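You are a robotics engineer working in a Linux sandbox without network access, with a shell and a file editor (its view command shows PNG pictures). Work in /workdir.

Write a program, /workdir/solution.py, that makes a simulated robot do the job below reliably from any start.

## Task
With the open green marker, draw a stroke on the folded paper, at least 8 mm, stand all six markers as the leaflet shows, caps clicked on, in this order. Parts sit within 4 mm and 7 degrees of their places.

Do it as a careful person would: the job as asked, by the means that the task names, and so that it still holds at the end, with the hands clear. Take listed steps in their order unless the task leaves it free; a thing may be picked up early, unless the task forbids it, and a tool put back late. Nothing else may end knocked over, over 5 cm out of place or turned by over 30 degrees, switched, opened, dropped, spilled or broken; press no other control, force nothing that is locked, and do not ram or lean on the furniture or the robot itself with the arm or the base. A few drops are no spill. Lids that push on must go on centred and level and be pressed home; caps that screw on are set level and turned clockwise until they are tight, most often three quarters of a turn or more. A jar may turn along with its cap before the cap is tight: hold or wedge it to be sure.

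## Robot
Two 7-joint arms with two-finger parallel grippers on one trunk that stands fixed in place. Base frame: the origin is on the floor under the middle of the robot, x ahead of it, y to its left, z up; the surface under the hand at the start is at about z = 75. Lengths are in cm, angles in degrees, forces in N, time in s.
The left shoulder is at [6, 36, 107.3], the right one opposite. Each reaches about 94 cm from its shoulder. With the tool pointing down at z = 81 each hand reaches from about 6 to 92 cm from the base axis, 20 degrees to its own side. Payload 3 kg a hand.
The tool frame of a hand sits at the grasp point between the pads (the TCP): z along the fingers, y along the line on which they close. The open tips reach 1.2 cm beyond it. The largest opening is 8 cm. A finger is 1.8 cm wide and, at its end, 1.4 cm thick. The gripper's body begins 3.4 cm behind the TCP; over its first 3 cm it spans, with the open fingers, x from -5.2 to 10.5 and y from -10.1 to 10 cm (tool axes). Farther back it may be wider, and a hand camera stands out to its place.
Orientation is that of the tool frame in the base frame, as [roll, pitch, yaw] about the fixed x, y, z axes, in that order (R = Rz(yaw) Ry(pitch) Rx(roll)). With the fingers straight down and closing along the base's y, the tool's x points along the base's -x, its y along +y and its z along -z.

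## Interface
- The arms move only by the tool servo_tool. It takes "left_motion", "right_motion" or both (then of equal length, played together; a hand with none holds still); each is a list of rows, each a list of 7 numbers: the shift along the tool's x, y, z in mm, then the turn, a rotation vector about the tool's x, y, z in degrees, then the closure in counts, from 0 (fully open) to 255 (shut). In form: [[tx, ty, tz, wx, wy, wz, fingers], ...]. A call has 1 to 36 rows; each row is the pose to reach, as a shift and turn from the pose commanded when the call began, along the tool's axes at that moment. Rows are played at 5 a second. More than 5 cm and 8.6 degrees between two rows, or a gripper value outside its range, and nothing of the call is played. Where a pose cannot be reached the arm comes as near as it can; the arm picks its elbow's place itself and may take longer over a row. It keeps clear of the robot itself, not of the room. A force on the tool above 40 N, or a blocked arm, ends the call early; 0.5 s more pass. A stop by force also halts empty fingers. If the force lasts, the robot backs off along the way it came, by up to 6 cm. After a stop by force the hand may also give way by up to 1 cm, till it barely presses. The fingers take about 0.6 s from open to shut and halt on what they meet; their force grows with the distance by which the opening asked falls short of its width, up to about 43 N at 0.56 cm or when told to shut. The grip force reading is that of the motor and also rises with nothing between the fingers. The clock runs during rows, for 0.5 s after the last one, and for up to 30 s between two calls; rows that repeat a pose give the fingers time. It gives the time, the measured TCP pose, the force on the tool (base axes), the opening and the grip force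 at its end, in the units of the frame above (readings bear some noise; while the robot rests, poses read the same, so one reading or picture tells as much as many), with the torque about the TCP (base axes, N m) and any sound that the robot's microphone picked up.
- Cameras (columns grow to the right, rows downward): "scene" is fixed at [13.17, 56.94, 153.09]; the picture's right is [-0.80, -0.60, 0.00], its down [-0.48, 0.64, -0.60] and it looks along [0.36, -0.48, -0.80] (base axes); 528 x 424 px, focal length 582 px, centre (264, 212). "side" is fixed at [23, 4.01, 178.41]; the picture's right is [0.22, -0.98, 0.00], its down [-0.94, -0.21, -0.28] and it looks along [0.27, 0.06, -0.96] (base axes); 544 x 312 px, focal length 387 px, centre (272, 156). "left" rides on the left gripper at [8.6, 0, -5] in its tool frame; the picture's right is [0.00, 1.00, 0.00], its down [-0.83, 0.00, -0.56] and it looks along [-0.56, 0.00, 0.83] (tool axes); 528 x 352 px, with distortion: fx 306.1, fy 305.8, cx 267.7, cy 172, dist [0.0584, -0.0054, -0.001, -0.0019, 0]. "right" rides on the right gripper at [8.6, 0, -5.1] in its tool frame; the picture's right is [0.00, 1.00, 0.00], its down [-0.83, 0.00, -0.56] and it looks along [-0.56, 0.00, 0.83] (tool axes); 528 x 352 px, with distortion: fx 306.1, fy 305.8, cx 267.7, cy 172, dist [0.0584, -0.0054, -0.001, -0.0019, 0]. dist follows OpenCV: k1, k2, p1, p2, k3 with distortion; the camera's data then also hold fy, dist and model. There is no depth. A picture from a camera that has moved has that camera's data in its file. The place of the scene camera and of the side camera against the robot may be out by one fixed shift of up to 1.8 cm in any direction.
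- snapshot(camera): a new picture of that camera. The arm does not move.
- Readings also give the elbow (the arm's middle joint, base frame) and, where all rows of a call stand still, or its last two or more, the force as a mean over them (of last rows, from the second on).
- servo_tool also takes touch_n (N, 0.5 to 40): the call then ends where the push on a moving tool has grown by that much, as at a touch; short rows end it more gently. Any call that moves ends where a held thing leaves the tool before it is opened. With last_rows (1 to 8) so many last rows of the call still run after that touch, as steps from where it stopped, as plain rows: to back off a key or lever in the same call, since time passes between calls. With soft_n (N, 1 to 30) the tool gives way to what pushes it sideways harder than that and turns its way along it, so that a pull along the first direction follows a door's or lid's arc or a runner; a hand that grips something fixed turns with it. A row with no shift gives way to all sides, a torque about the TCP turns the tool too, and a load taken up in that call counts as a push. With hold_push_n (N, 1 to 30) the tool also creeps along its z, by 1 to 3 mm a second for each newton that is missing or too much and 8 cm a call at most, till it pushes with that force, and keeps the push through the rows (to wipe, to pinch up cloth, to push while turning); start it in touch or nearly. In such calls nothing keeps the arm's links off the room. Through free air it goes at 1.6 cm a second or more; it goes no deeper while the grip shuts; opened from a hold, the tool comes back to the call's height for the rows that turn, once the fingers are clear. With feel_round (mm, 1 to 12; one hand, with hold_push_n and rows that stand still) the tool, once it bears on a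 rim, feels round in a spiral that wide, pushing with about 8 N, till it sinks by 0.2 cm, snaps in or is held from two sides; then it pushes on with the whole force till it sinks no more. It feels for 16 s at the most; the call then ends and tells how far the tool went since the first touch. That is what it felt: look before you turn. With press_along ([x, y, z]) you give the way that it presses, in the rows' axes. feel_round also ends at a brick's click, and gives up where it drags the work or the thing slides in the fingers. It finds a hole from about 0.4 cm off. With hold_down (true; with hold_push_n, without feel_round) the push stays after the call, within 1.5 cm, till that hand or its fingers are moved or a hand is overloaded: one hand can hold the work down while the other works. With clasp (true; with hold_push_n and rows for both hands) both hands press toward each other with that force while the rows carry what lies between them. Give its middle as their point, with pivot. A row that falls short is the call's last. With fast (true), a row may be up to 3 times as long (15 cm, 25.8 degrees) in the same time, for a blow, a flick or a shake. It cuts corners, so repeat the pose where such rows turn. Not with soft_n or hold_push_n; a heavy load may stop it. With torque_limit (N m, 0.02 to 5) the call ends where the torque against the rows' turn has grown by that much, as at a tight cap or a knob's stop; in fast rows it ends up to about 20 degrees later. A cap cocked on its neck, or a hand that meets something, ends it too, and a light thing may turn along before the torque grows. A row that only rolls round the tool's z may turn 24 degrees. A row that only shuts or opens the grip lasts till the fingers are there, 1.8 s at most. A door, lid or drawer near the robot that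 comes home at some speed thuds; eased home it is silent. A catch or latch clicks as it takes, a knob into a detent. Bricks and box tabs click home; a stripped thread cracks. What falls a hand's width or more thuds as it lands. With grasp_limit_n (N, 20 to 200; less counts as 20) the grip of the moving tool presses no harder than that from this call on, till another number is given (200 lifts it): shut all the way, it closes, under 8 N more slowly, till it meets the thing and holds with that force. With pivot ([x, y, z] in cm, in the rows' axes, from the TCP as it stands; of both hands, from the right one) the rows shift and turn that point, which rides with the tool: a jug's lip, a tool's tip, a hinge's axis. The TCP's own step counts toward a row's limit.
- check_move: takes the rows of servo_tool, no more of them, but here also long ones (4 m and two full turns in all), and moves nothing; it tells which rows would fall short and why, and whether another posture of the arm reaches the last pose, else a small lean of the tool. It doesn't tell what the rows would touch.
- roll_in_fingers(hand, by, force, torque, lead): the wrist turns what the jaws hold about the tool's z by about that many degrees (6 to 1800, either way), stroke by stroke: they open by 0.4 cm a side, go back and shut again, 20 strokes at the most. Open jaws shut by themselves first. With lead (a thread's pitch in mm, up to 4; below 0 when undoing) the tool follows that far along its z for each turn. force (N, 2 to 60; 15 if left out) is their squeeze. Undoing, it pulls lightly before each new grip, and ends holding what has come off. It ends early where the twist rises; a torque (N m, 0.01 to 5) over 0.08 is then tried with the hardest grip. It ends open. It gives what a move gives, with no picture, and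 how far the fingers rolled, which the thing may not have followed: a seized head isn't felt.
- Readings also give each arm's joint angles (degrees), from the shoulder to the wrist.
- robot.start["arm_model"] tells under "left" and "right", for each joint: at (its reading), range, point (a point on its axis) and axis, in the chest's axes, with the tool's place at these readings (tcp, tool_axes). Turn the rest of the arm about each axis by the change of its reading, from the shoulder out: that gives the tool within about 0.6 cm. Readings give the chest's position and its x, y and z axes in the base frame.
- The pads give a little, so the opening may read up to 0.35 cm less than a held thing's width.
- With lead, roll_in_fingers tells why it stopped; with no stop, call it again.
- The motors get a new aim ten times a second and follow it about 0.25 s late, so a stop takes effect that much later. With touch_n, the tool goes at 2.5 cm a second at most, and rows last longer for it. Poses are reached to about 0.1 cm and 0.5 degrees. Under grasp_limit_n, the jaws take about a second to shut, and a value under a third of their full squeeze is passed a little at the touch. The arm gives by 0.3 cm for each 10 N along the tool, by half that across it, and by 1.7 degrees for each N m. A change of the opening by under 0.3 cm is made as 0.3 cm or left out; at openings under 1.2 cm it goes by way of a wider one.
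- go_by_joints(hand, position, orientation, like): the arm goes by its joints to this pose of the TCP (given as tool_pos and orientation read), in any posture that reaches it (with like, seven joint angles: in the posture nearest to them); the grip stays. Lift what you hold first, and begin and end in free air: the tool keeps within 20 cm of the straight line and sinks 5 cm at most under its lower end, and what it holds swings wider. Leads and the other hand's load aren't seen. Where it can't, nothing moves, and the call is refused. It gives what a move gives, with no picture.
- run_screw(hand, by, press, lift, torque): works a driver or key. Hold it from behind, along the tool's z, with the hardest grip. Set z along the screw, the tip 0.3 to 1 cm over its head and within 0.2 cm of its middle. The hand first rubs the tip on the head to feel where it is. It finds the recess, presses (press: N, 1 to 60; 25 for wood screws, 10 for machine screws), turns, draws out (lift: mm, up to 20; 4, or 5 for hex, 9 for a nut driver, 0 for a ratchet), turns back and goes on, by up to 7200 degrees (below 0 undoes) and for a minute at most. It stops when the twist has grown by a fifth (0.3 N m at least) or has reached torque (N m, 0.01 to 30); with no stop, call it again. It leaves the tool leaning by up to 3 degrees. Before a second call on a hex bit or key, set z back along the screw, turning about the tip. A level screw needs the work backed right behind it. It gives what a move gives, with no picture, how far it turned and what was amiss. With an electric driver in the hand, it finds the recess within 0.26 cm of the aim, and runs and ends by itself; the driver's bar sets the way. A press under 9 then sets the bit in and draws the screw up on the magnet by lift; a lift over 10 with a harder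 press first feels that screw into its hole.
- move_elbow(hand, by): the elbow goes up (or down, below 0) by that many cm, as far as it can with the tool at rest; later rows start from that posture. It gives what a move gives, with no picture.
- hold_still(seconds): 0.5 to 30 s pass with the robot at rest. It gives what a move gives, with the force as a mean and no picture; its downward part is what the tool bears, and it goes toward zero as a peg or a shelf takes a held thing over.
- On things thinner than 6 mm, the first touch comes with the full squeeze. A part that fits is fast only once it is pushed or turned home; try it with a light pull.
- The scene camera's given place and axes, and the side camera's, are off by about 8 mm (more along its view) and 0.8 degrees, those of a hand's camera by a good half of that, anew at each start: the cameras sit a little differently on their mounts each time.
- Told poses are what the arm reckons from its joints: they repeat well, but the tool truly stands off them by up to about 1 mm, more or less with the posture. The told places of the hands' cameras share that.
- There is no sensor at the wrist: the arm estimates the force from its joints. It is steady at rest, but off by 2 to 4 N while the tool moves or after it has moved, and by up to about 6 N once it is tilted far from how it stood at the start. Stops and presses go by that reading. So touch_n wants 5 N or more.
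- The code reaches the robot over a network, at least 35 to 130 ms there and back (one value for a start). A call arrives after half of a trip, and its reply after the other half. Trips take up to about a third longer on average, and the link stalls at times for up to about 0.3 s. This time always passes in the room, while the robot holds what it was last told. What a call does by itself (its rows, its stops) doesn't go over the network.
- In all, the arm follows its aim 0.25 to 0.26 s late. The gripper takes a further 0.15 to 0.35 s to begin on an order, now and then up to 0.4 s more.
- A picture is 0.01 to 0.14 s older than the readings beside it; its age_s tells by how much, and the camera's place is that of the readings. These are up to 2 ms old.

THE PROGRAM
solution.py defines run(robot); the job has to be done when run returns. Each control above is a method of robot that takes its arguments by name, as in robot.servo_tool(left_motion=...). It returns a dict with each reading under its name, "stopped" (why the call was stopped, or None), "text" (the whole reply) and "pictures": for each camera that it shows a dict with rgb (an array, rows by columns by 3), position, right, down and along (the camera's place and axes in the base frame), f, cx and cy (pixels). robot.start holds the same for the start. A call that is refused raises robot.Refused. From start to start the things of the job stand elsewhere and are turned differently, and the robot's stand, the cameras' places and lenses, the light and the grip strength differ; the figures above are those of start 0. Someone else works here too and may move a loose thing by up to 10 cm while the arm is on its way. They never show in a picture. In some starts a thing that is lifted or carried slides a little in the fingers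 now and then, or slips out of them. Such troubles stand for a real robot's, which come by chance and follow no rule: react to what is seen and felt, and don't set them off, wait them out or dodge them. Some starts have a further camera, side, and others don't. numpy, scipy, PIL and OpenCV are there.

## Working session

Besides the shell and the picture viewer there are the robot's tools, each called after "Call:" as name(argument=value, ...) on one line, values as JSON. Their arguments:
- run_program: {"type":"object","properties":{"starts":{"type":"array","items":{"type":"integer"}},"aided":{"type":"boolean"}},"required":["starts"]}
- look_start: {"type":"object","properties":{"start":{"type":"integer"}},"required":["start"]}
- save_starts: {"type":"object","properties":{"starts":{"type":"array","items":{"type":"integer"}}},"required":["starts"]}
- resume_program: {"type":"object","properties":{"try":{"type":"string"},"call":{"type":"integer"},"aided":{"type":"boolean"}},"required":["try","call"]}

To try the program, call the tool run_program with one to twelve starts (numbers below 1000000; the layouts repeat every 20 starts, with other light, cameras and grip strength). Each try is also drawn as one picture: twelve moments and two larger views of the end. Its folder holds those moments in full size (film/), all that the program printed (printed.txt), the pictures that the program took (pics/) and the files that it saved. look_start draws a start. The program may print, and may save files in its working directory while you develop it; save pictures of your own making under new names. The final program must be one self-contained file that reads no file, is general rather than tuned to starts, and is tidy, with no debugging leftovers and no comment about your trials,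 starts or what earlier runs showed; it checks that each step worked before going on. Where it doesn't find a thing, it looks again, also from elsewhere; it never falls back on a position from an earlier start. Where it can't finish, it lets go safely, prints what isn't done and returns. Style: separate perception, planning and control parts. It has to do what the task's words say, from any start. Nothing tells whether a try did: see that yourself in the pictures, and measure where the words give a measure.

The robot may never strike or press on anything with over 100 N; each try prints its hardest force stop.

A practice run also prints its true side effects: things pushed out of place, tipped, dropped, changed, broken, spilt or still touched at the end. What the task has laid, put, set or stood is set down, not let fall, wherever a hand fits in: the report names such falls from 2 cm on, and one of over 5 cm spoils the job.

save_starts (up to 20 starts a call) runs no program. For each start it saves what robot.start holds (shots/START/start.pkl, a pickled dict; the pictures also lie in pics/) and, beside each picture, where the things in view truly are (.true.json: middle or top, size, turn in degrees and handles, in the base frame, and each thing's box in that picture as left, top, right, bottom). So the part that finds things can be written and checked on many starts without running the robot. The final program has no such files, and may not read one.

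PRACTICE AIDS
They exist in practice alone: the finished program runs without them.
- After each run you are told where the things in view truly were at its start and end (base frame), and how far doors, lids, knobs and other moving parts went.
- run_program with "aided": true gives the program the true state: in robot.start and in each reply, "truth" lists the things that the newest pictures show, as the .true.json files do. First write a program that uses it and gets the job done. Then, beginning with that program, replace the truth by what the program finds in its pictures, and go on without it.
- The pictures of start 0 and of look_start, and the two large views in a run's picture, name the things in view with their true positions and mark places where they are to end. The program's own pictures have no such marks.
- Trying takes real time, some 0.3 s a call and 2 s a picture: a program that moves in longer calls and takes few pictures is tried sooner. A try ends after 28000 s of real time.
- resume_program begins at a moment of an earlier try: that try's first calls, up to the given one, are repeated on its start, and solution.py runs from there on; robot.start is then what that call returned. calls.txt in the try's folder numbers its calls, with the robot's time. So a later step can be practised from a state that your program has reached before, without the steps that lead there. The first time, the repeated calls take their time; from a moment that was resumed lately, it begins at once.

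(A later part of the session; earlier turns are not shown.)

```bash
cd /workdir && cat src/45_observe.py dev/hook.py dev/build.sh dev/lib.py
```

```text
# ======================================================================================
# Looking round: brings the cameras to their views and keeps the world up to date
# ======================================================================================

class Observer:
    """A part is worth a closer look, or counts as found, where so much of its outline shows."""
    LIKELY = 0.38
    FOUND = 0.5

    def __init__(self, robot, mover, world):
        self.robot = robot
        self.mover = mover
        self.arms = mover.arms
        self.world = world
        self.mounts = {hand: [inverse(self.arms.pose(hand)) @ told_pose(robot.start["pictures"][hand])] for hand in HANDS}
        self.cameras = {hand: Camera(self.mounts[hand][0]) for hand in HANDS}
        self.loose = {}
        self.sureness = {}
        self.lost = {}
        self.laid = {}

    def snap(self, hand):
        self.arms.settle()
        data = self.robot.snapshot(camera=hand)["pictures"][hand]
        self.mounts[hand].append(inverse(self.arms.pose(hand)) @ told_pose(data))
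        mean = np.mean(self.mounts[hand], axis=0)
        self.cameras[hand].mount = pose_of(mean[:3, 3], Rotation.from_matrix(mean[:3, :3]).as_matrix())
        return Picture(data, self.cameras[hand], self.arms.opening(hand))

    def view(self, hand, target, options, solids=()):
        """A picture of the target from the first (distance, yaw, slant) that is free, or None."""
        camera, planner = self.cameras[hand], self.mover.planner
        for option in options:
            pose = camera.tool_for_view(target, *option)
            if (planner.hand_gap(pose, planner.shape(hand))[0] > 0.7
                    and in_sight((pose @ camera.mount)[:3, 3], target - 0.7 * UP, solids) and self.mover.go(hand, pose)):
                return self.snap(hand)
        return None

    def overview(self, hand, target, distance=36):
        return self.view(hand, target, [(distance, 0, 5), (distance + 5, 0, 18), (distance, 0, -15), (distance, 180, 10)])

    # ---- The stand ----

    def survey(self):
        """Finds the stand and the leaflet, and the true places of both hand cameras."""
        world = self.world
        self.find_stand("left")
        behind = apply(world.stand.pose, [10, 6, -5])
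        picture = self.view("left", behind, [(d, world.stand.yaw, slant) for d in (44, 50) for slant in (30, 15)])
        for hand in ("right", "left"):
            world.leaflet = (picture and spot_leaflet(picture, world.stand)
                             or leaflet_room(world.stand.pose @ pose_of([8, 0, -5]), 90))
            if not any(self.calibrate(hand) for _ in range(3)):
                raise Setback("the %s camera could not be calibrated" % hand)
        world.floor = world.stand.floor
        world.board = world.stand.pose @ pose_of([BOARD_OFFSET, 0, -2 * STAND_HALF[2]])

    def find_stand(self, hand):
        world = self.world
        height = world.floor + 2 * STAND_HALF[2]
        places = [(60, 0), (70, 0), (48, 0), (62, -20), (62, 20)]
        for x, y in ([world.stand.pose[:2, 3]] if world.stand else []) + places:
            picture = self.view(hand, np.array([x, y, height]), [(42, 0, 20), (42, 0, 35)])
            stand = picture and spot_stand(picture, height)
            if stand:
                self.move_stand(stand)
                return picture
        raise Setback("the stand was not found")

    def move_stand(self, stand):
        """Takes a new place of the stand, and with it of all that stands in it."""
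        for name, part in self.world.parts.items():
            if name not in self.loose:
                self.world.parts[name] = part.moved(stand.pose @ inverse(self.world.stand.pose))
        self.world.stand = stand

    def calibrate(self, hand):
        camera, pictures = self.cameras[hand], [self.find_stand(hand)]
        stand = self.world.stand
        for distance, yaw, slant in ((26, -110, 20), (25, -60, 35), (24, 0, 45), (22, 0, 10), (25, 50, 25),
                                     (26, 100, 5), (26, 170, -20), (28, 180, -50)):
            options = [(distance + more, stand.yaw + yaw * SIDE[hand], slant) for more in (0, 6)]
            pictures.append(self.view(hand, apply(stand.pose, [-1, 0, 0]), options))
        pictures = [picture for picture in pictures if picture]
        for slack in (1.8, 0.5):
            sightings = [(picture, sight_dots(picture, stand, slack=slack)) for picture in pictures]
            sightings = [sighting for sighting in sightings if len(sighting[1]) >= 3]
            if len(sightings) < max(4, len(pictures) - 4 * slack):
                return False
            fix, stand, error = calibrate(stand, sightings)
            if error > 0.15 * slack:
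                return False
            camera.fix = fix
            camera.cast = colour_cast([picture for picture, _ in sightings], stand)
        self.move_stand(stand)
        return True

    def check_stand(self, pictures, hand):
        """True if the pictures show the stand where it was. If not, that hand finds it anew."""
        world = self.world
        change = stand_change(pictures, world.stand, self.hiding())
        if change is not None and norm(change * [1, 1, 1, 0.15]) < 0.4:
            self.move_stand(nudged(world.stand, change * [0.25, 0.25, 0, 0.15]))
            return True
        pictures = [self.find_stand(hand)]
        for yaw in (-40, 40):
            options = [(distance, world.stand.yaw + yaw, slant) for distance in (28, 35, 42) for slant in (20, 5)]
            pictures += filter(None, [self.view(hand, world.stand.pose[:3, 3], options)])
        change = stand_change(pictures, world.stand, self.hiding())
        if change is not None:
            self.move_stand(nudged(world.stand, change))
        return False

    def hiding(self, without=()):
        """The parts, loose or held, as things that may be in a camera's way."""
        parts = [part for name, part in self.world.parts.items() if name not in without]
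        parts += [held.moved(self.arms.pose(hand)) for hand, held in self.arms.held.items() if held]
        return [part.solid for part in parts]

    def see_standing(self, marker, pictures):
        """Whether the pictures show a marker standing in its hole; notes how it leans."""
        marker, share = fit_standing(pictures, marker, self.world.stand, self.world.solids([marker.name]) + self.hiding([marker.name]))
        if share > self.FOUND:
            self.world.parts[marker.name] = marker
        return share > self.FOUND

    def confirm_standing(self, marker):
        """Looks from the front, and if need be from both sides, whether a marker stands in its hole."""
        for yaw in (0, -35, 35):
            options = [(distance, self.world.stand.yaw + yaw, slant) for distance in (22, 28) for slant in (50, 35)]
            picture = self.view(nearer_hand(marker.centre), marker.at(CAP_SEAT), options)
            if picture and self.see_standing(marker, [picture]):
                return True
        return False

    # ---- The paper ----

    def find_paper(self):
        world = self.world
        for x, y in ((-7, 0), (-5, 10), (-5, -10), (-14, 0)):
            picture = self.overview("left" if y >= 0 else "right", apply(world.board, [x, y, 0]))
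            world.paper = picture and spot_paper(picture, world.floor, world.solids())
            if world.paper:
                return
        raise Setback("the paper was not found")

    # ---- Markers and caps ----

    def update_loose(self, picture):
        """Notes where the loose parts in a picture lie now, unless they were seen better elsewhere."""
        world = self.world
        for name, (kind, colour) in self.loose.items():
            known, solids = world.parts.get(name), world.solids([name])
            if known is None:
                self.sureness[name] = 0.0
            elif picture.shows(known.spine, solids).mean() > 0.8:
                self.sureness[name] = fit_resting([picture], [known], world.floor, solids, reach=0.2)[1]
            found = spot_parts(picture, kind, colour, world.floor, solids)
            if found and found[0][1] > max(0.62, self.sureness[name] + 0.05):
                self.note(found[0][0])
                self.sureness[name] = found[0][1]

    def note(self, part):
        world = self.world
        if part.kind != "cap" and part.name not in world.cradles:
            raised = part.lowest > world.floor + 0.25
            world.cradles[part.name] = cradle_under(part, world.floor) if raised else []
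        world.parts[part.name] = part

    def find(self, name):
        """Finds a loose part and measures it from close by."""
        world = self.world
        places = [apply(world.board, [x, y, 1]) for x, y in
                  ((2, 26), (2, -26), (-2, 0), (14, 0), (-9, 20), (-9, -20), (12, 24), (12, -24), (2, 45), (2, -45))]
        hint = world.parts[name].centre if name in world.parts else self.lost.get(name)
        if hint is not None:
            places = [hint] + sorted(places, key=lambda place: norm(place - hint))
        for place in places:
            picture = self.overview(nearer_hand(place), place)
            if picture is None:
                continue
            self.update_loose(picture)
            found = spot_parts(picture, *self.loose[name], world.floor, world.solids([name]))
            refuted = []
            for guess, share in sorted(found, key=lambda f: hint is not None and norm(f[0].centre - hint) > 2):
                if share > self.LIKELY and all(norm(guess.centre - spot) > 2 for spot in refuted):
                    part = self.inspect(guess)
                    if part:
                        return part
                    refuted.append(guess.centre)
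        raise Setback("the %s was not found" % name)

    def inspect(self, guess):
        """Measures a supposed part from several sides. None if it is no such part."""
        world, hand = self.world, nearer_hand(guess.centre)
        solids, yaw = world.solids([guess.name]), heading(guess.axis)
        self.note(guess)
        pictures = []
        for side in (-1, 1):
            if guess.kind == "cap":
                across = (yaw + 180) % 180 - 90
                options = [(distance, across + about, side * slant) for distance in (17, 23, 30)
                           for slant in (20, 8) for about in (0, 40, -40, 180)]
                pictures.append(self.view(hand, guess.centre, options, solids))
            else:
                options = [(distance, about, 8) for distance in (20, 28) for about in (0, 90, 180)]
                pictures.append(self.view(hand, guess.centre + 7 * side * level(yaw + 90), options))
        pictures = [picture for picture in pictures if picture]
        part, share = fit_loose(pictures, guess, world.floor, solids) if pictures else (guess, 0)
        if part.kind == "cap" and share > self.LIKELY:
            part, share = self.orient_cap(hand, part, pictures, solids)
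        if share < self.FOUND:
            del world.parts[guess.name]
            return None
        world.parts[part.name] = part
        return part

    def orient_cap(self, hand, cap, pictures, solids):
        """Looks at a cap from both ends to tell which is open. Returns it and the share of its outline found."""
        self.world.parts[cap.name] = cap
        lying = abs(cap.axis[2]) < 0.7
        for end, about in ((cap.foot, 0), (cap.top, 180)) if lying else ((cap.centre + UP, 0),):
            options = [(distance, heading(cap.axis) * lying + about + aside, slant)
                       for distance, slant in ((12, 56), (12, 47), (14, 40), (20, 38), (24, 22))[2 * (not lying):]
                       for aside in ((0, 20, -20) if lying else (0, 60, -60, 120, -120, 180))]
            pictures += filter(None, [self.view(hand, end, options, solids)])
        if len(pictures) < 2:
            return cap, 0.0
        cap, _ = fit_resting(pictures, scattered(cap), self.world.floor, solids, 0.5, 0.3)
        votes = sum(hollowness(picture, cap, solids) for picture in pictures)
        laid = self.laid.get(cap.name)
        if laid and norm(laid.centre - cap.centre) < 1.5:
            votes += 1.5 * laid.axis @ cap.axis
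        cap = replace(cap, axis=cap.axis if votes >= 0 else -cap.axis)
        return fit_resting(pictures, [cap], self.world.floor, solids, 0.5, 0.2)

    # ---- Parts in the fingers ----

    def check_hold(self, hand):
        """Looks at a held part with the hand's own camera. Returns the picture and whether the part has slid."""
        picture = self.snap(hand)
        held = self.arms.held[hand]
        if self.arms.opening(hand) < 1.0:
            raise Setback("the %s slipped out of the fingers" % held.name)
        if abs(held.axis[1]) > 0.7:
            return picture, False
        seen, share = fit_held(picture, picture.tool, held, (1.0, 0.02, 0.3 if held.kind == "cap" else 15.0))
        ray = unit(held.top - picture.camera.mount[:3, 3])
        slid = share > self.LIKELY and norm(np.cross(seen.top - held.top, ray)) > 0.13
        LOG("  own", seen, norm(np.cross(seen.top - held.top, ray)), slid)
        if slid:
            self.arms.held[hand] = seen
        return picture, slid

    def measure_hold(self, hand):
        """Sees from the side, with the other hand, how a held part leans, and then where it is.

        Returns the pictures, that of the hand's own camera first.
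        """
        arms, world = self.arms, self.world
        own, _ = self.check_hold(hand)
        tool, held = arms.pose(hand), arms.held[hand]
        yaw = heading(tool[:3, 1] * tool[1, 1] * SIDE[hand])
        options = [(distance, yaw + aside, slant) for distance in (29, 36) for slant in (72, 60) for aside in (0, -20, 20)]
        side = self.view(OTHER[hand], apply(tool, held.centre), options, world.solids())
        if side is None:
            return [own]
        held, share = fit_held(side, tool, held, (1.0, 0.5, 15.0), world.solids() + hand_outline(tool, arms.opening(hand)))
        LOG("  side", held)
        if share > self.FOUND:
            seen, share = fit_held(own, own.tool, held, (0.1, 0.1, 0.05))
            arms.held[hand] = seen if share > self.LIKELY and norm(seen.centre - held.centre) < 0.4 else held
        return [own, side]
import pickle,traceback,time,sys
np.set_printoptions(precision=2,suppress=True,linewidth=200)
_S=dict(t=0,n=0,truth={},pics=[],f=None,job=None)
def _fmt(a):
    if isinstance(a,Part):return '<%s %s %s>'%(a.name,a.centre,a.axis.round(3).tolist())
    if isinstance(a,(float,np.floating)):return '%.2f'%a
    if isinstance(a,(tuple,list)):return '('+' '.join(map(_fmt,a))+')'
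    if isinstance(a,Grasp):return 'G(%s open %.1f cost %.1f)'%(_fmt(a.held),a.opening,a.cost)
    return str(a)
def LOG(*a):
    _S['f'].write('%4d %6.1f p%d '%(_S['n'],_S['t'],len(_S['pics'])-1)+' '.join(map(_fmt,a))+'\n');_S['f'].flush()
def _true(name):
    for n,t in _S['truth'].items():
        if n.endswith(name):return t
class _R:
    def __init__(s,r):s._r=r;s.start=r.start;s.Refused=r.Refused
    def __getattr__(s,k):
        def call(**kw):
            _S['n']+=1
            try:r=getattr(s._r,k)(**kw)
            except s.Refused as e:LOG('REFUSED',k,e);raise
            _S['t']=r.get('t',_S['t'])
            for t in r.get('truth',[]):t['n']=_S['n'];_S['truth'][t['name']]=t
            extra=[l for l in r['text'].split('\n') if l.strip() and not l.startswith(('left_','right_','t:','chest','left joints allow','right joints allow'))]
            if k!='snapshot' and (r.get('stopped') or extra):LOG('  ..',k,'|'.join(extra)[:200] or r.get('stopped'))
            return r
        return call
def _wrap(cls,name,after=None,before=None):
    f=getattr(cls,name)
    def g(self,*a,**k):
        if before:before(self,*a)
        try:r=f(self,*a,**k)
        except Setback as e:
            if not hasattr(e,'seen'):e.seen=1;LOG('SETBACK',name,e)
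            raise
        if after:after(self,r,*a)
        return r
    setattr(cls,name,g)
def _snap(self,P,hand):
    _S['pics'].append(dict(n=_S['n'],cam=hand,pic=dict(rgb=P.rgb.astype('uint8'),position=P.told[:3,3],right=P.told[:3,0],down=P.told[:3,1],along=P.told[:3,2],f=P.focal[0],fy=P.focal[1],cx=P.middle[0],cy=P.middle[1],dist=P.lens),
      opening=P.opening,tool=self.arms.pose(hand),truth={k:v for k,v in _S['truth'].items()},name='/'.join(x.name for x in traceback.extract_stack()[:-2] if x.name not in('g','run','<module>','main','<listcomp>','<genexpr>'))[-60:],
      held=self.arms.held[hand] and dict(vars(self.arms.held[hand])),parts={n:dict(vars(p)) for n,p in self.world.parts.items()},stand=self.world.stand and self.world.stand.pose,floor=self.world.floor,leaflet=self.world.leaflet and dict(vars(self.world.leaflet)),board=self.world.board,paper=self.world.paper and dict(vars(self.world.paper)),cradles={n:[dict(vars(x)) for x in c] for n,c in self.world.cradles.items()},joints={h:self.arms.joints(h) for h in HANDS}))
def _cmp(p):
    t=_true(p.name)
    if not t:return ''
    return 'err %s tilt %.1f/%s yaw %.0f/%s%s'%(p.centre-t['centre'],angle_between(p.axis,UP),t['tilt'],heading(p.axis),t['yaw']+90,'' if _S['n']-t['n']<2 else ' (old)')
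_wrap(Observer,'snap',_snap)
_wrap(Observer,'inspect',lambda s,r,g:LOG('inspect',g,'->',r,r and _cmp(r)))
_wrap(Observer,'calibrate',lambda s,r,h:LOG('calibrate',h,r,s.world.stand.pose[:3,3],s.world.stand.yaw,s.cameras[h].fix[:3,3],s.cameras[h].cast))
def _hold(s,r,h,*a):
    p=s.arms.held[h];LOG('hold',p.name,p.centre,'lean %.1f side %.1f'%(np.degrees(np.arctan2(-p.axis[2],p.axis[0])),np.degrees(p.axis[1])),'w',s.arms.opening(h),_cmp(p.moved(r[0].tool)))
_wrap(Observer,'check_hold',_hold)
_wrap(Observer,'measure_hold',_hold)
_wrap(Observer,'see_standing',lambda s,r,m,p:LOG('standing',r,s.world.parts.get(m.name),_true(m.name) and _true(m.name)['centre']))
_wrap(Arms,'shift',lambda s,r,h,*a:sys._getframe(2).f_code.co_name=='press' and LOG('   F',s.force(h),s.pose(h)[:3,3]))
for _n in('find','find_paper','find_stand'):_wrap(Observer,_n,None,lambda s,*a,_n=_n:LOG('>',_n,*a))
for _n in [k for k in vars(Job) if callable(getattr(Job,k)) and k in('take','lay_down','draw','stand_marker','put_cap','press_home','bring','insert','check_caps')]:_wrap(Job,_n,None,lambda s,*a,_n=_n:LOG('>',_n,*a))
_wrap(Job,'__init__',lambda s,r,*a:_S.update(job=s))
def _fn(name,show):
    f=globals()[name]
    def g(*a,**k):
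        r=f(*a,**k);LOG('   ',name,show(r));return r
    globals()[name]=g
for _n in('fit_held','fit_loose','fit_standing'):_fn(_n,lambda r:r[1])
for _n in('hollowness','is_paper','stroke_length','stand_change'):_fn(_n,lambda r:r)
_run=run
def run(robot):
    _S['f']=open('debug.txt','w');t0=time.time()
    for t in robot.start.get('truth',[]):t['n']=0;_S['truth'][t['name']]=t
    try:_run(_R(robot))
    except Exception:LOG(traceback.format_exc());print(traceback.format_exc()[-250:])
    LOG('end real',time.time()-t0)
    pickle.dump(dict(start={k:v for k,v in robot.start.items() if k!='pictures'},pics=_S['pics'],cams={h:dict(vars(c)) for h,c in _S['job'].observer.cameras.items()}),open('log2.pkl','wb'))
#!/bin/bash
cd /workdir
python3 - "$@" <<'P'
import glob,sys
parts=[open(f).read().strip('\n') for f in sorted(glob.glob('src/*.py'))+sys.argv[1:]]
open('solution.py','w').write('\n\n\n'.join(parts)+'\n')
P
python3 -c "import ast;ast.parse(open('/workdir/solution.py').read())" && wc -l solution.py
import glob,pickle,sys,time
from PIL import Image
for _f in sorted(glob.glob('/workdir/src/*.py')): exec(compile(open(_f).read(),_f,'exec'))
np.set_printoptions(precision=2,suppress=True,linewidth=200)
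def load(f):
    L=pickle.load(open(f,'rb'));cams={}
    for h in HANDS:
        M=np.mean([inverse(d['tool'])@told_pose(d['pic']) for d in L if d['cam']==h],0)
        cams[h]=Camera(pose_of(M[:3,3],Rotation.from_matrix(M[:3,:3]).as_matrix()))
    for d in L:d['P']=Picture(d['pic'],cams[d['cam']],d['opening'])
    return L,cams
def cal(L,cams,v=0):
    S={}
    for h in HANDS:
        st=spot_stand([d for d in L if d['cam']==h][0]['P'],80.1)
        ds=[d for d in L if d['cam']==h and d['name'][:3] in('cal','ove')]
        s=[(d['P'],sight_dots(d['P'],st,slack=1.8)) for d in ds]
        cams[h].fix,st,e=calibrate(st,[x for x in s if len(x[1])>=3]);cams[h].cast=colour_cast([d['P'] for d in ds],st)
        n=[len(x[1]) for x in s]
        s=[(d['P'],sight_dots(d['P'],st)) for d in ds]
        cams[h].fix,st,e=calibrate(st,[x for x in s if len(x[1])>=3]);S[h]=st
        if v:print(h,st.order==COLOURS,''.join(map(str,n)),''.join(str(len(x[1])) for x in s),'err %.3f'%e,st.pose[:3,3]-L[0]['truth']['marker stand']['centre']-[0,0,2.1],round(st.yaw,2),cams[h].fix[:3,3],Rotation.from_matrix(cams[h].fix[:3,:3]).as_rotvec(degrees=True),cams[h].cast)
    return S
def tparts(T):
    o={}
    for n,t in T.items():
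        w=n.split()
        if w[0] in('open','capped','loose'):
            p=Part({'loose':'cap'}.get(w[0],w[0]),w[1],np.array(t['centre']),level(t['yaw']+90) if t['tilt']>45 else UP);o[p.name]=p
    return o
def overlay(P,part,solids=(),size=300,gain=None,pad=14):
    pts,pix,nrm=outline(P,part,solids)
    if not len(pix):return np.zeros((size,size,3),'uint8')
    c=(pix.min(0)+pix.max(0))/2;h=np.ptp(pix,axis=0).max()/2+pad;k=size/2/h
    im=cv2.warpAffine(P.rgb,np.array([[k,0,size/2-k*c[0]],[0,k,size/2-k*c[1]]]),(size,size),flags=cv2.INTER_CUBIC)
    im=np.ascontiguousarray((255*(im.clip(0)/np.percentile(im,99)).clip(0,1)**.7).astype('uint8'))
    for p in pix:cv2.circle(im,tuple(((p-c)*k+size/2).round().astype(int).tolist()),1 if size>350 else 0,(255,255,0),-1)
    return im
def sheet(ims,out='/tmp/a.png',cols=6):
    ims=list(ims)+[ims[0]*0]*(-len(ims)%cols)
    Image.fromarray(np.vstack([np.hstack(ims[i:i+cols]) for i in range(0,len(ims),cols)])).save(out)
def label(im,t):
    cv2.putText(im,t,(3,12),0,.4,(0,255,255),1);return im
def load2(r):
    D=pickle.load(open(f'/workdir/runs/{r}/log2.pkl','rb'));cams={h:Camera(**c) for h,c in D['cams'].items()}
    for d in D['pics']:
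        d['P']=Picture(d['pic'],cams[d['cam']],d['opening']);d['held']=d['held'] and Part(**d['held']);d['parts']={n:Part(**p) for n,p in d['parts'].items()}
        d['W']=World(floor=d['floor'],stand=None if d['stand'] is None else Stand(d['stand'],COLOURS),parts=d['parts'])
        if 'leaflet' in d:
            W=d['W'];W.leaflet=d['leaflet'] and Solid(**d['leaflet']);W.board=d['board'];W.paper=d['paper'] and Paper(**d['paper']);W.cradles={n:[Solid(**x) for x in c] for n,c in d['cradles'].items()};d['start']=D['start']
    return D['pics']
class St:
    held={h:None for h in HANDS}
    def __init__(s,j=None):s.j=j
    def joints(s,h):return s.j[h] if s.j else np.array([0,-10,0,125,0,60,0.])
    def opening(s,h):return 8.
def show(P,part=None,k=1,solids=(),barrel=True,reach=.1):
    im=cv2.resize(P.rgb,None,fx=k,fy=k,interpolation=cv2.INTER_CUBIC);im=np.ascontiguousarray((255*(im.clip(0)/np.percentile(im,99)).clip(0,1)**.7).astype('uint8'))
    if part is not None:
        pts,pix,nrm=outline(P,part,solids);t=edge_equations(P,part,solids,reach)
        for p,n,r in zip(pix,nrm,t):
            cv2.circle(im,tuple(((p+.5)*k-.5).round().astype(int).tolist()),1 if k>1.5 else 0,(255,255,0),-1)
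            if r[7] and k>1.5:cv2.circle(im,tuple(((p+r[6]*n+.5)*k-.5).round().astype(int).tolist()),1,(255,0,255),-1)
    return im
```

```bash
cd /workdir && cat src/20_see.py
```

```text
# ======================================================================================
# Perception
# ======================================================================================

# Colours as (log red/green, log blue/green), and the share of that at which a pixel begins to count.
CHROMA = {"blue": ((-0.45, 1.03), 0.25), "red": ((1.3, -0.08), 0.25), "green": ((-1.2, -0.47), 0.23),
          "orange": ((0.65, -1.0), 0.46), "purple": ((0.57, 1.05), 0.2)}
WOOD = np.array([0.18, -0.36])
BLACK = np.array([-0.07, 0.04])


def ramp(value, low, high):
    return np.clip((value - low) / (high - low), 0, 1)


def chroma_of(rgb):
    logs = np.log(rgb + 3)
    return logs[..., [0, 2]] - logs[..., 1:2]


def sample(image, pixels):
    flat = np.asarray(pixels, np.float32).reshape(len(pixels), -1, 2)
    found = cv2.remap(image, flat, None, cv2.INTER_LINEAR, borderMode=cv2.BORDER_REPLICATE)
    return found.reshape(np.shape(pixels)[:-1] + image.shape[2:])


@dataclass
class Camera:
    """A hand camera: its told place on the tool, the error of that place, and its colour cast."""
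    mount: np.ndarray
    fix: np.ndarray = field(default_factory=lambda: np.eye(4))
    cast: np.ndarray = field(default_factory=lambda: np.zeros(2))

    def tool_for_view(self, target, distance, yaw, slant):
        """The tool pose that looks at the target toward yaw, slanted from straight down."""
        along = self.mount[:3, 2]
        rotation = tool_rotation(yaw, slant - np.degrees(np.arctan2(-along[0], along[2])))
        return pose_of(target - rotation @ (distance * along + self.mount[:3, 3]), rotation)


def told_pose(data):
    axes = np.column_stack([data["right"], data["down"], data["along"]])
    return pose_of(data["position"], Rotation.from_matrix(axes).as_matrix())


def hand_outline(tool, opening):
    """The fingers and the palm, as far as they hide things from a camera."""
    found = [Solid(tool @ pose_of([0, 0, -7.8]), np.array([2.2, 10.3, 4.2]), 0.15)]
    for side in (-1, 1):
        found.append(Solid(tool @ pose_of([0, side * (opening / 2 + 0.8), 0.1]), np.array([0.9, 0.7, 1.0]), 0.14))
        found.append(Solid(tool @ pose_of([0, side * (opening / 2 + 1.8), -2.3]), np.array([1.1, 0.9, 1.4]), 0.14))
    return found


class Picture:
    def __init__(self, data, camera, opening):
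        self.camera = camera
        self.told = told_pose(data)
        self.opening = opening
        self.rgb = np.asarray(data["rgb"], np.float32)
        self.focal = np.array([data["f"], data.get("fy", data["f"])])
        self.middle = np.array([data["cx"], data["cy"]])
        self.lens = np.array(data.get("dist", np.zeros(5)), float)

    @property
    def pose(self):
        return self.told @ self.camera.fix

    @property
    def eye(self):
        return self.pose[:3, 3]

    @property
    def tool(self):
        return self.told @ inverse(self.camera.mount)

    def project(self, points, pose=None):
        local = apply(inverse(self.pose if pose is None else pose), points)
        flat = np.clip(local[..., :2] / np.maximum(local[..., 2:], 1e-3), -2, 2)
        x, y = flat[..., 0], flat[..., 1]
        k1, k2, p1, p2, k3 = self.lens
        r2 = x * x + y * y
        gain = 1 + r2 * (k1 + r2 * (k2 + r2 * k3))
        bent = np.stack([x * gain + 2 * p1 * x * y + p2 * (r2 + 2 * x * x),
                         y * gain + p1 * (r2 + 2 * y * y) + 2 * p2 * x * y], -1)
        return bent * self.focal + self.middle

    def on_level(self, pixels, height):
        matrix = np.array([[self.focal[0], 0, self.middle[0]], [0, self.focal[1], self.middle[1]], [0, 0, 1]])
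        flat = cv2.undistortPoints(np.array(pixels, float).reshape(-1, 1, 2), matrix, self.lens)[:, 0]
        rays = np.column_stack([flat, np.ones(len(flat))]) @ self.pose[:3, :3].T
        return self.eye + rays * (height - self.eye[2]) / np.minimum(rays[:, 2:], -1e-3)

    def scale(self, point):
        """Pixels to a cm at that point."""
        return self.focal[0] / max(2.0, (point - self.eye) @ self.pose[:3, 2])

    def read(self, pixels):
        return sample(self.rgb, pixels)

    def shows(self, points, solids=(), border=4):
        pixels = self.project(points)
        inside = ((pixels > border) & (pixels < np.array(self.rgb.shape[1::-1]) - border)).all(-1)
        return inside & in_sight(self.eye, points, hand_outline(self.tool, self.opening) + list(solids))

    def likeness(self, rgb, colour):
        """From 0 to 1: how much these pixel values look like a colour other than black."""
        ideal, onset = CHROMA[colour]
        chroma = chroma_of(rgb) - self.camera.cast
        along = chroma @ unit(ideal)
        off = np.abs(chroma @ unit([-ideal[1], ideal[0]])) / np.maximum(along, 0.05)
        return ramp(along / norm(ideal), onset, onset + 0.18) * ramp(off, 0.55, 0.38)


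def in_sight(eye, points, solids):
    """Which points no solid hides from the eye."""
    free = np.ones(np.shape(points)[:-1], bool)
    for solid in solids:
        origin = (eye - solid.pose[:3, 3]) @ solid.pose[:3, :3]
        way = (points - eye) @ solid.pose[:3, :3] + 1e-9
        half = solid.half + solid.radius
        a, b = (-half - origin) / way, (half - origin) / way
        enter, leave = np.minimum(a, b).max(-1), np.maximum(a, b).min(-1)
        free &= (enter > leave) | (enter > 1) | (leave < 0)
    return free


def find_edges(picture, pixels, normals, colour, reach, scale):
    """Where a coloured area ends along each outward normal: offsets in pixels, and their weights."""
    reach, glint = 1.5 + reach * scale, int(0.4 * scale)
    steps = np.arange(-2 * int(reach + 6 + glint), 2 * int(reach + 6 + glint) + 1) / 2
    line = pixels[:, None] + steps[:, None] * normals[:, None]
    across = (normals[:, ::-1] * [1, -1])[:, None]
    rgb = np.mean([picture.read(line + k * across) for k in (-1.2, 0, 1.2)], axis=0)
    if colour == "black":
        rgb = grey_opening(rgb, size=(1, 2 * glint + 1, 1))
    slope = np.linalg.norm(gaussian_filter1d(rgb, 2.0, axis=1, order=1), axis=-1)
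    calm = uniform_filter1d(rgb, 5, axis=1)
    inner, outer = np.roll(calm, 5, axis=1), np.roll(calm, -5, axis=1)
    if colour == "black":
        dark, light = inner.mean(-1) + 3, outer.mean(-1) + 3
        usual = np.percentile(dark[:, np.abs(steps + 2) <= 2], 60)
        sign = ramp(light / dark, 1.05, 1.6) * ramp(dark / usual, 2.2, 1.4)
    else:
        fading = ramp((chroma_of(inner) - chroma_of(outer)) @ unit(CHROMA[colour][0]), 0.05, 0.25)
        sign = np.maximum(picture.likeness(inner, colour) - picture.likeness(outer, colour), 0.6 * fading)
    before, after = np.roll(slope, 1, axis=1), np.roll(slope, -1, axis=1)
    peak = (slope >= before) & (slope > after) & (np.abs(steps) <= reach)
    worth = peak * sign * np.sqrt(np.minimum(1, 6 * slope / (calm.mean(-1) + 6)))
    best = np.arange(len(pixels)), np.argmax(worth * np.exp(-0.7 * (steps / reach) ** 2), axis=1)
    nudge = 0.25 * (after[best] - before[best]) / np.maximum(2 * slope[best] - before[best] - after[best], 1e-6)
    weights = np.where(worth[best] > 0.2, worth[best], 0)
    return np.where(weights > 0, steps[best[1]] + nudge, 0), weights


def blobs(mask, least=6):
    """The middles and areas of the connected patches of a mask."""
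    _, _, stats, middles = cv2.connectedComponentsWithStats(mask.astype(np.uint8))
    keep = 1 + np.flatnonzero(stats[1:, cv2.CC_STAT_AREA] >= least)
    return middles[keep], stats[keep, cv2.CC_STAT_AREA]


def disc(radius):
    return cv2.getStructuringElement(cv2.MORPH_ELLIPSE, (2 * int(radius) + 1,) * 2)


def circle(count):
    return np.array([level(a) for a in np.arange(count) * 360 / count])


# ---- The stand, and the cameras' true places ----

def spot_stand(picture, height):
    """A first place of the stand, from a row of coloured dots on wood with holes on one side."""
    soft = cv2.GaussianBlur(picture.rgb, (0, 0), 0.8)
    names, spots = [], []
    for colour in CHROMA:
        for pixel, area in zip(*blobs(picture.likeness(soft, colour) > 0.6)):
            spot = picture.on_level(pixel, height)[0]
            rim = picture.project(spot + DOT_RADIUS * circle(12)).astype(np.float32)
            round_it = np.median(chroma_of(picture.read(picture.project(spot + 1.2 * circle(12)))), axis=0)
            if 0.25 < area / max(cv2.contourArea(rim), 1) < 2.6 and norm(round_it - picture.camera.cast - WOOD) < 0.3:
                names.append(colour)
                spots.append(spot)
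    spots, best = np.array(spots), {}
    for a, b in itertools.combinations(spots, 2):
        count = round(norm(b - a) / HOLE_PITCH)
        if count in (4, 5) and abs(norm(b - a) / count / HOLE_PITCH - 1) < 0.1:
            gaps = np.linalg.norm(spots - (a + np.arange(count + 1)[:, None, None] * (b - a) / count), axis=-1)
            row = {names[gap.argmin()]: k for k, gap in enumerate(gaps) if gap.min() < 0.7}
            if len(row) > len(best):
                best, first, pitch = row, a, (b - a) / count
    if len(best) < len(CHROMA):
        return None
    options = []
    for black in set(range(max(best.values()) - 5, 6)) - set(best.values()):
        slots = {**best, "black": black}
        for sense in (-1, 1):
            pose = pose_of(first + pitch * np.mean(list(slots.values())), turn(UP, heading(sense * pitch) + 90))
            options.append(Stand(pose @ pose_of([-DOT_OFFSET, 0, 0]), tuple(sorted(slots, key=slots.get)[::sense])))
    return max(options, key=lambda stand: wood_share(picture, stand))


def wood_share(picture, stand):
    """How much of the supposed top face looks like the wood between the dots."""
    def look(rows):
        spots = apply(stand.pose, [[x, y, 0] for x in rows for y in (-13, -9, -4.5, 0, 4.5, 9, 13)])
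        return picture.read(picture.project(spots))
    wood = np.median(look([DOT_OFFSET]), axis=0)
    alike = np.linalg.norm(chroma_of(look([DOT_OFFSET, 0.5, 2.8])) - chroma_of(wood), axis=1) < 0.12
    dark = [stand.hole(c) for c in stand.order] + [stand.dot("black")] * 3
    ring = picture.read(picture.project(np.array(dark)[:, None] + 1.5 * circle(12)))
    sunk = picture.read(picture.project(dark)).mean(-1) < 0.7 * np.percentile(ring.mean(-1), 30, axis=1)
    return alike.mean() + sunk.mean()


def sight_dots(picture, stand, solids=(), slack=0.5):
    """The pixel in the middle of each dot that shows whole, within `slack` of where it is expected."""
    found, drift, ring = {}, [], circle(32)
    ticks = np.arange(-slack - DOT_RADIUS, slack + DOT_RADIUS, 0.1)
    patch = np.array([[x, y, 0] for x in ticks for y in ticks])
    for colour in list(CHROMA) + ["black"]:
        spot = stand.dot(colour)
        if colour != "black":
            mass = picture.likeness(picture.read(picture.project(spot + patch)), colour)
            if not 80 < mass.sum() < 260:
                continue
            spot = spot + mass @ patch / mass.sum()
        elif drift:
            spot = spot + np.median(drift, axis=0)
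        if not picture.shows(spot + DOT_RADIUS * ring, solids).all():
            continue
        design = np.column_stack([ring[:, :2], np.ones(len(ring))])
        for reach in (0.4, 0.2, 0.12):
            pixels = picture.project(spot + DOT_RADIUS * ring)
            outward = (picture.project(spot + (DOT_RADIUS + 0.01) * ring) - pixels) / 0.01
            offsets, weights = find_edges(picture, pixels, unit(outward), colour, reach, picture.scale(spot))
            offsets, trust = offsets / np.linalg.norm(outward, axis=1), weights
            for _ in range(4):
                change = np.linalg.lstsq(design * trust[:, None], offsets * trust, rcond=None)[0]
                rest = offsets - design @ change
                trust = weights / (1 + (rest / 0.04) ** 2)
            spot = spot + [change[0], change[1], 0]
        if np.mean((weights > 0) & (np.abs(rest) < 0.07)) > 0.75 and abs(change[2]) < 0.1:
            found[colour] = picture.project(spot)
            drift.append(spot - stand.dot(colour))
    return found


def nudged(stand, change):
    return replace(stand, pose=pose_of(stand.pose[:3, 3] + change[:3], turn(UP, stand.yaw + change[3])))


def small_pose(change):
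    return pose_of(change[:3], Rotation.from_rotvec(change[3:], degrees=True).as_matrix())


def dot_errors(stand, picture, dots, pose=None):
    """How far the dots are seen from where they should be, in cm across the line of sight."""
    errors = picture.project([stand.dot(c) for c in dots], pose) - np.array(list(dots.values()))
    return errors.ravel() / picture.scale(stand.pose[:3, 3])


def calibrate(stand, sightings):
    """Fits a camera's true place and the stand to dots seen from many sides.

    Returns the camera's fix, the stand and the remaining error.
    """
    def errors(x):
        moved, fix = nudged(stand, x[:4]), small_pose(x[4:])
        return np.concatenate([dot_errors(moved, p, dots, p.told @ fix) for p, dots in sightings] + [0.08 * x[4:]])
    fit = least_squares(errors, np.zeros(10), loss="soft_l1", f_scale=0.1)
    return small_pose(fit.x[4:]), nudged(stand, fit.x[:4]), float(np.sqrt(np.mean(fit.fun[:-6] ** 2)))


def stand_change(pictures, stand, solids):
    """By how much the stand has to be nudged to fit the pictures, or None if it is not about there."""
    sightings = [(picture, sight_dots(picture, stand, solids, 0.8)) for picture in pictures]
    sightings = [(picture, dots) for picture, dots in sightings if dots]
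    if sum(len(dots) for _, dots in sightings) < 3:
        return None

    def errors(x):
        return np.concatenate([dot_errors(nudged(stand, x), *sighting) for sighting in sightings] + [x[2:] * [3, 0.03]])
    fit = least_squares(errors, np.zeros(4), loss="soft_l1", f_scale=0.1)
    return fit.x if np.sqrt(np.mean(fit.fun ** 2)) < 0.15 else None


def colour_cast(pictures, stand):
    spots = apply(stand.pose, [[x, y, 0] for x in (-2.6, -1.8, -1.0) for y in (-9, -4.5, 0, 4.5, 9)])
    seen = np.vstack([p.read(p.project(spots))[p.shows(spots)] for p in pictures])
    return np.median(chroma_of(seen), axis=0) - WOOD
```

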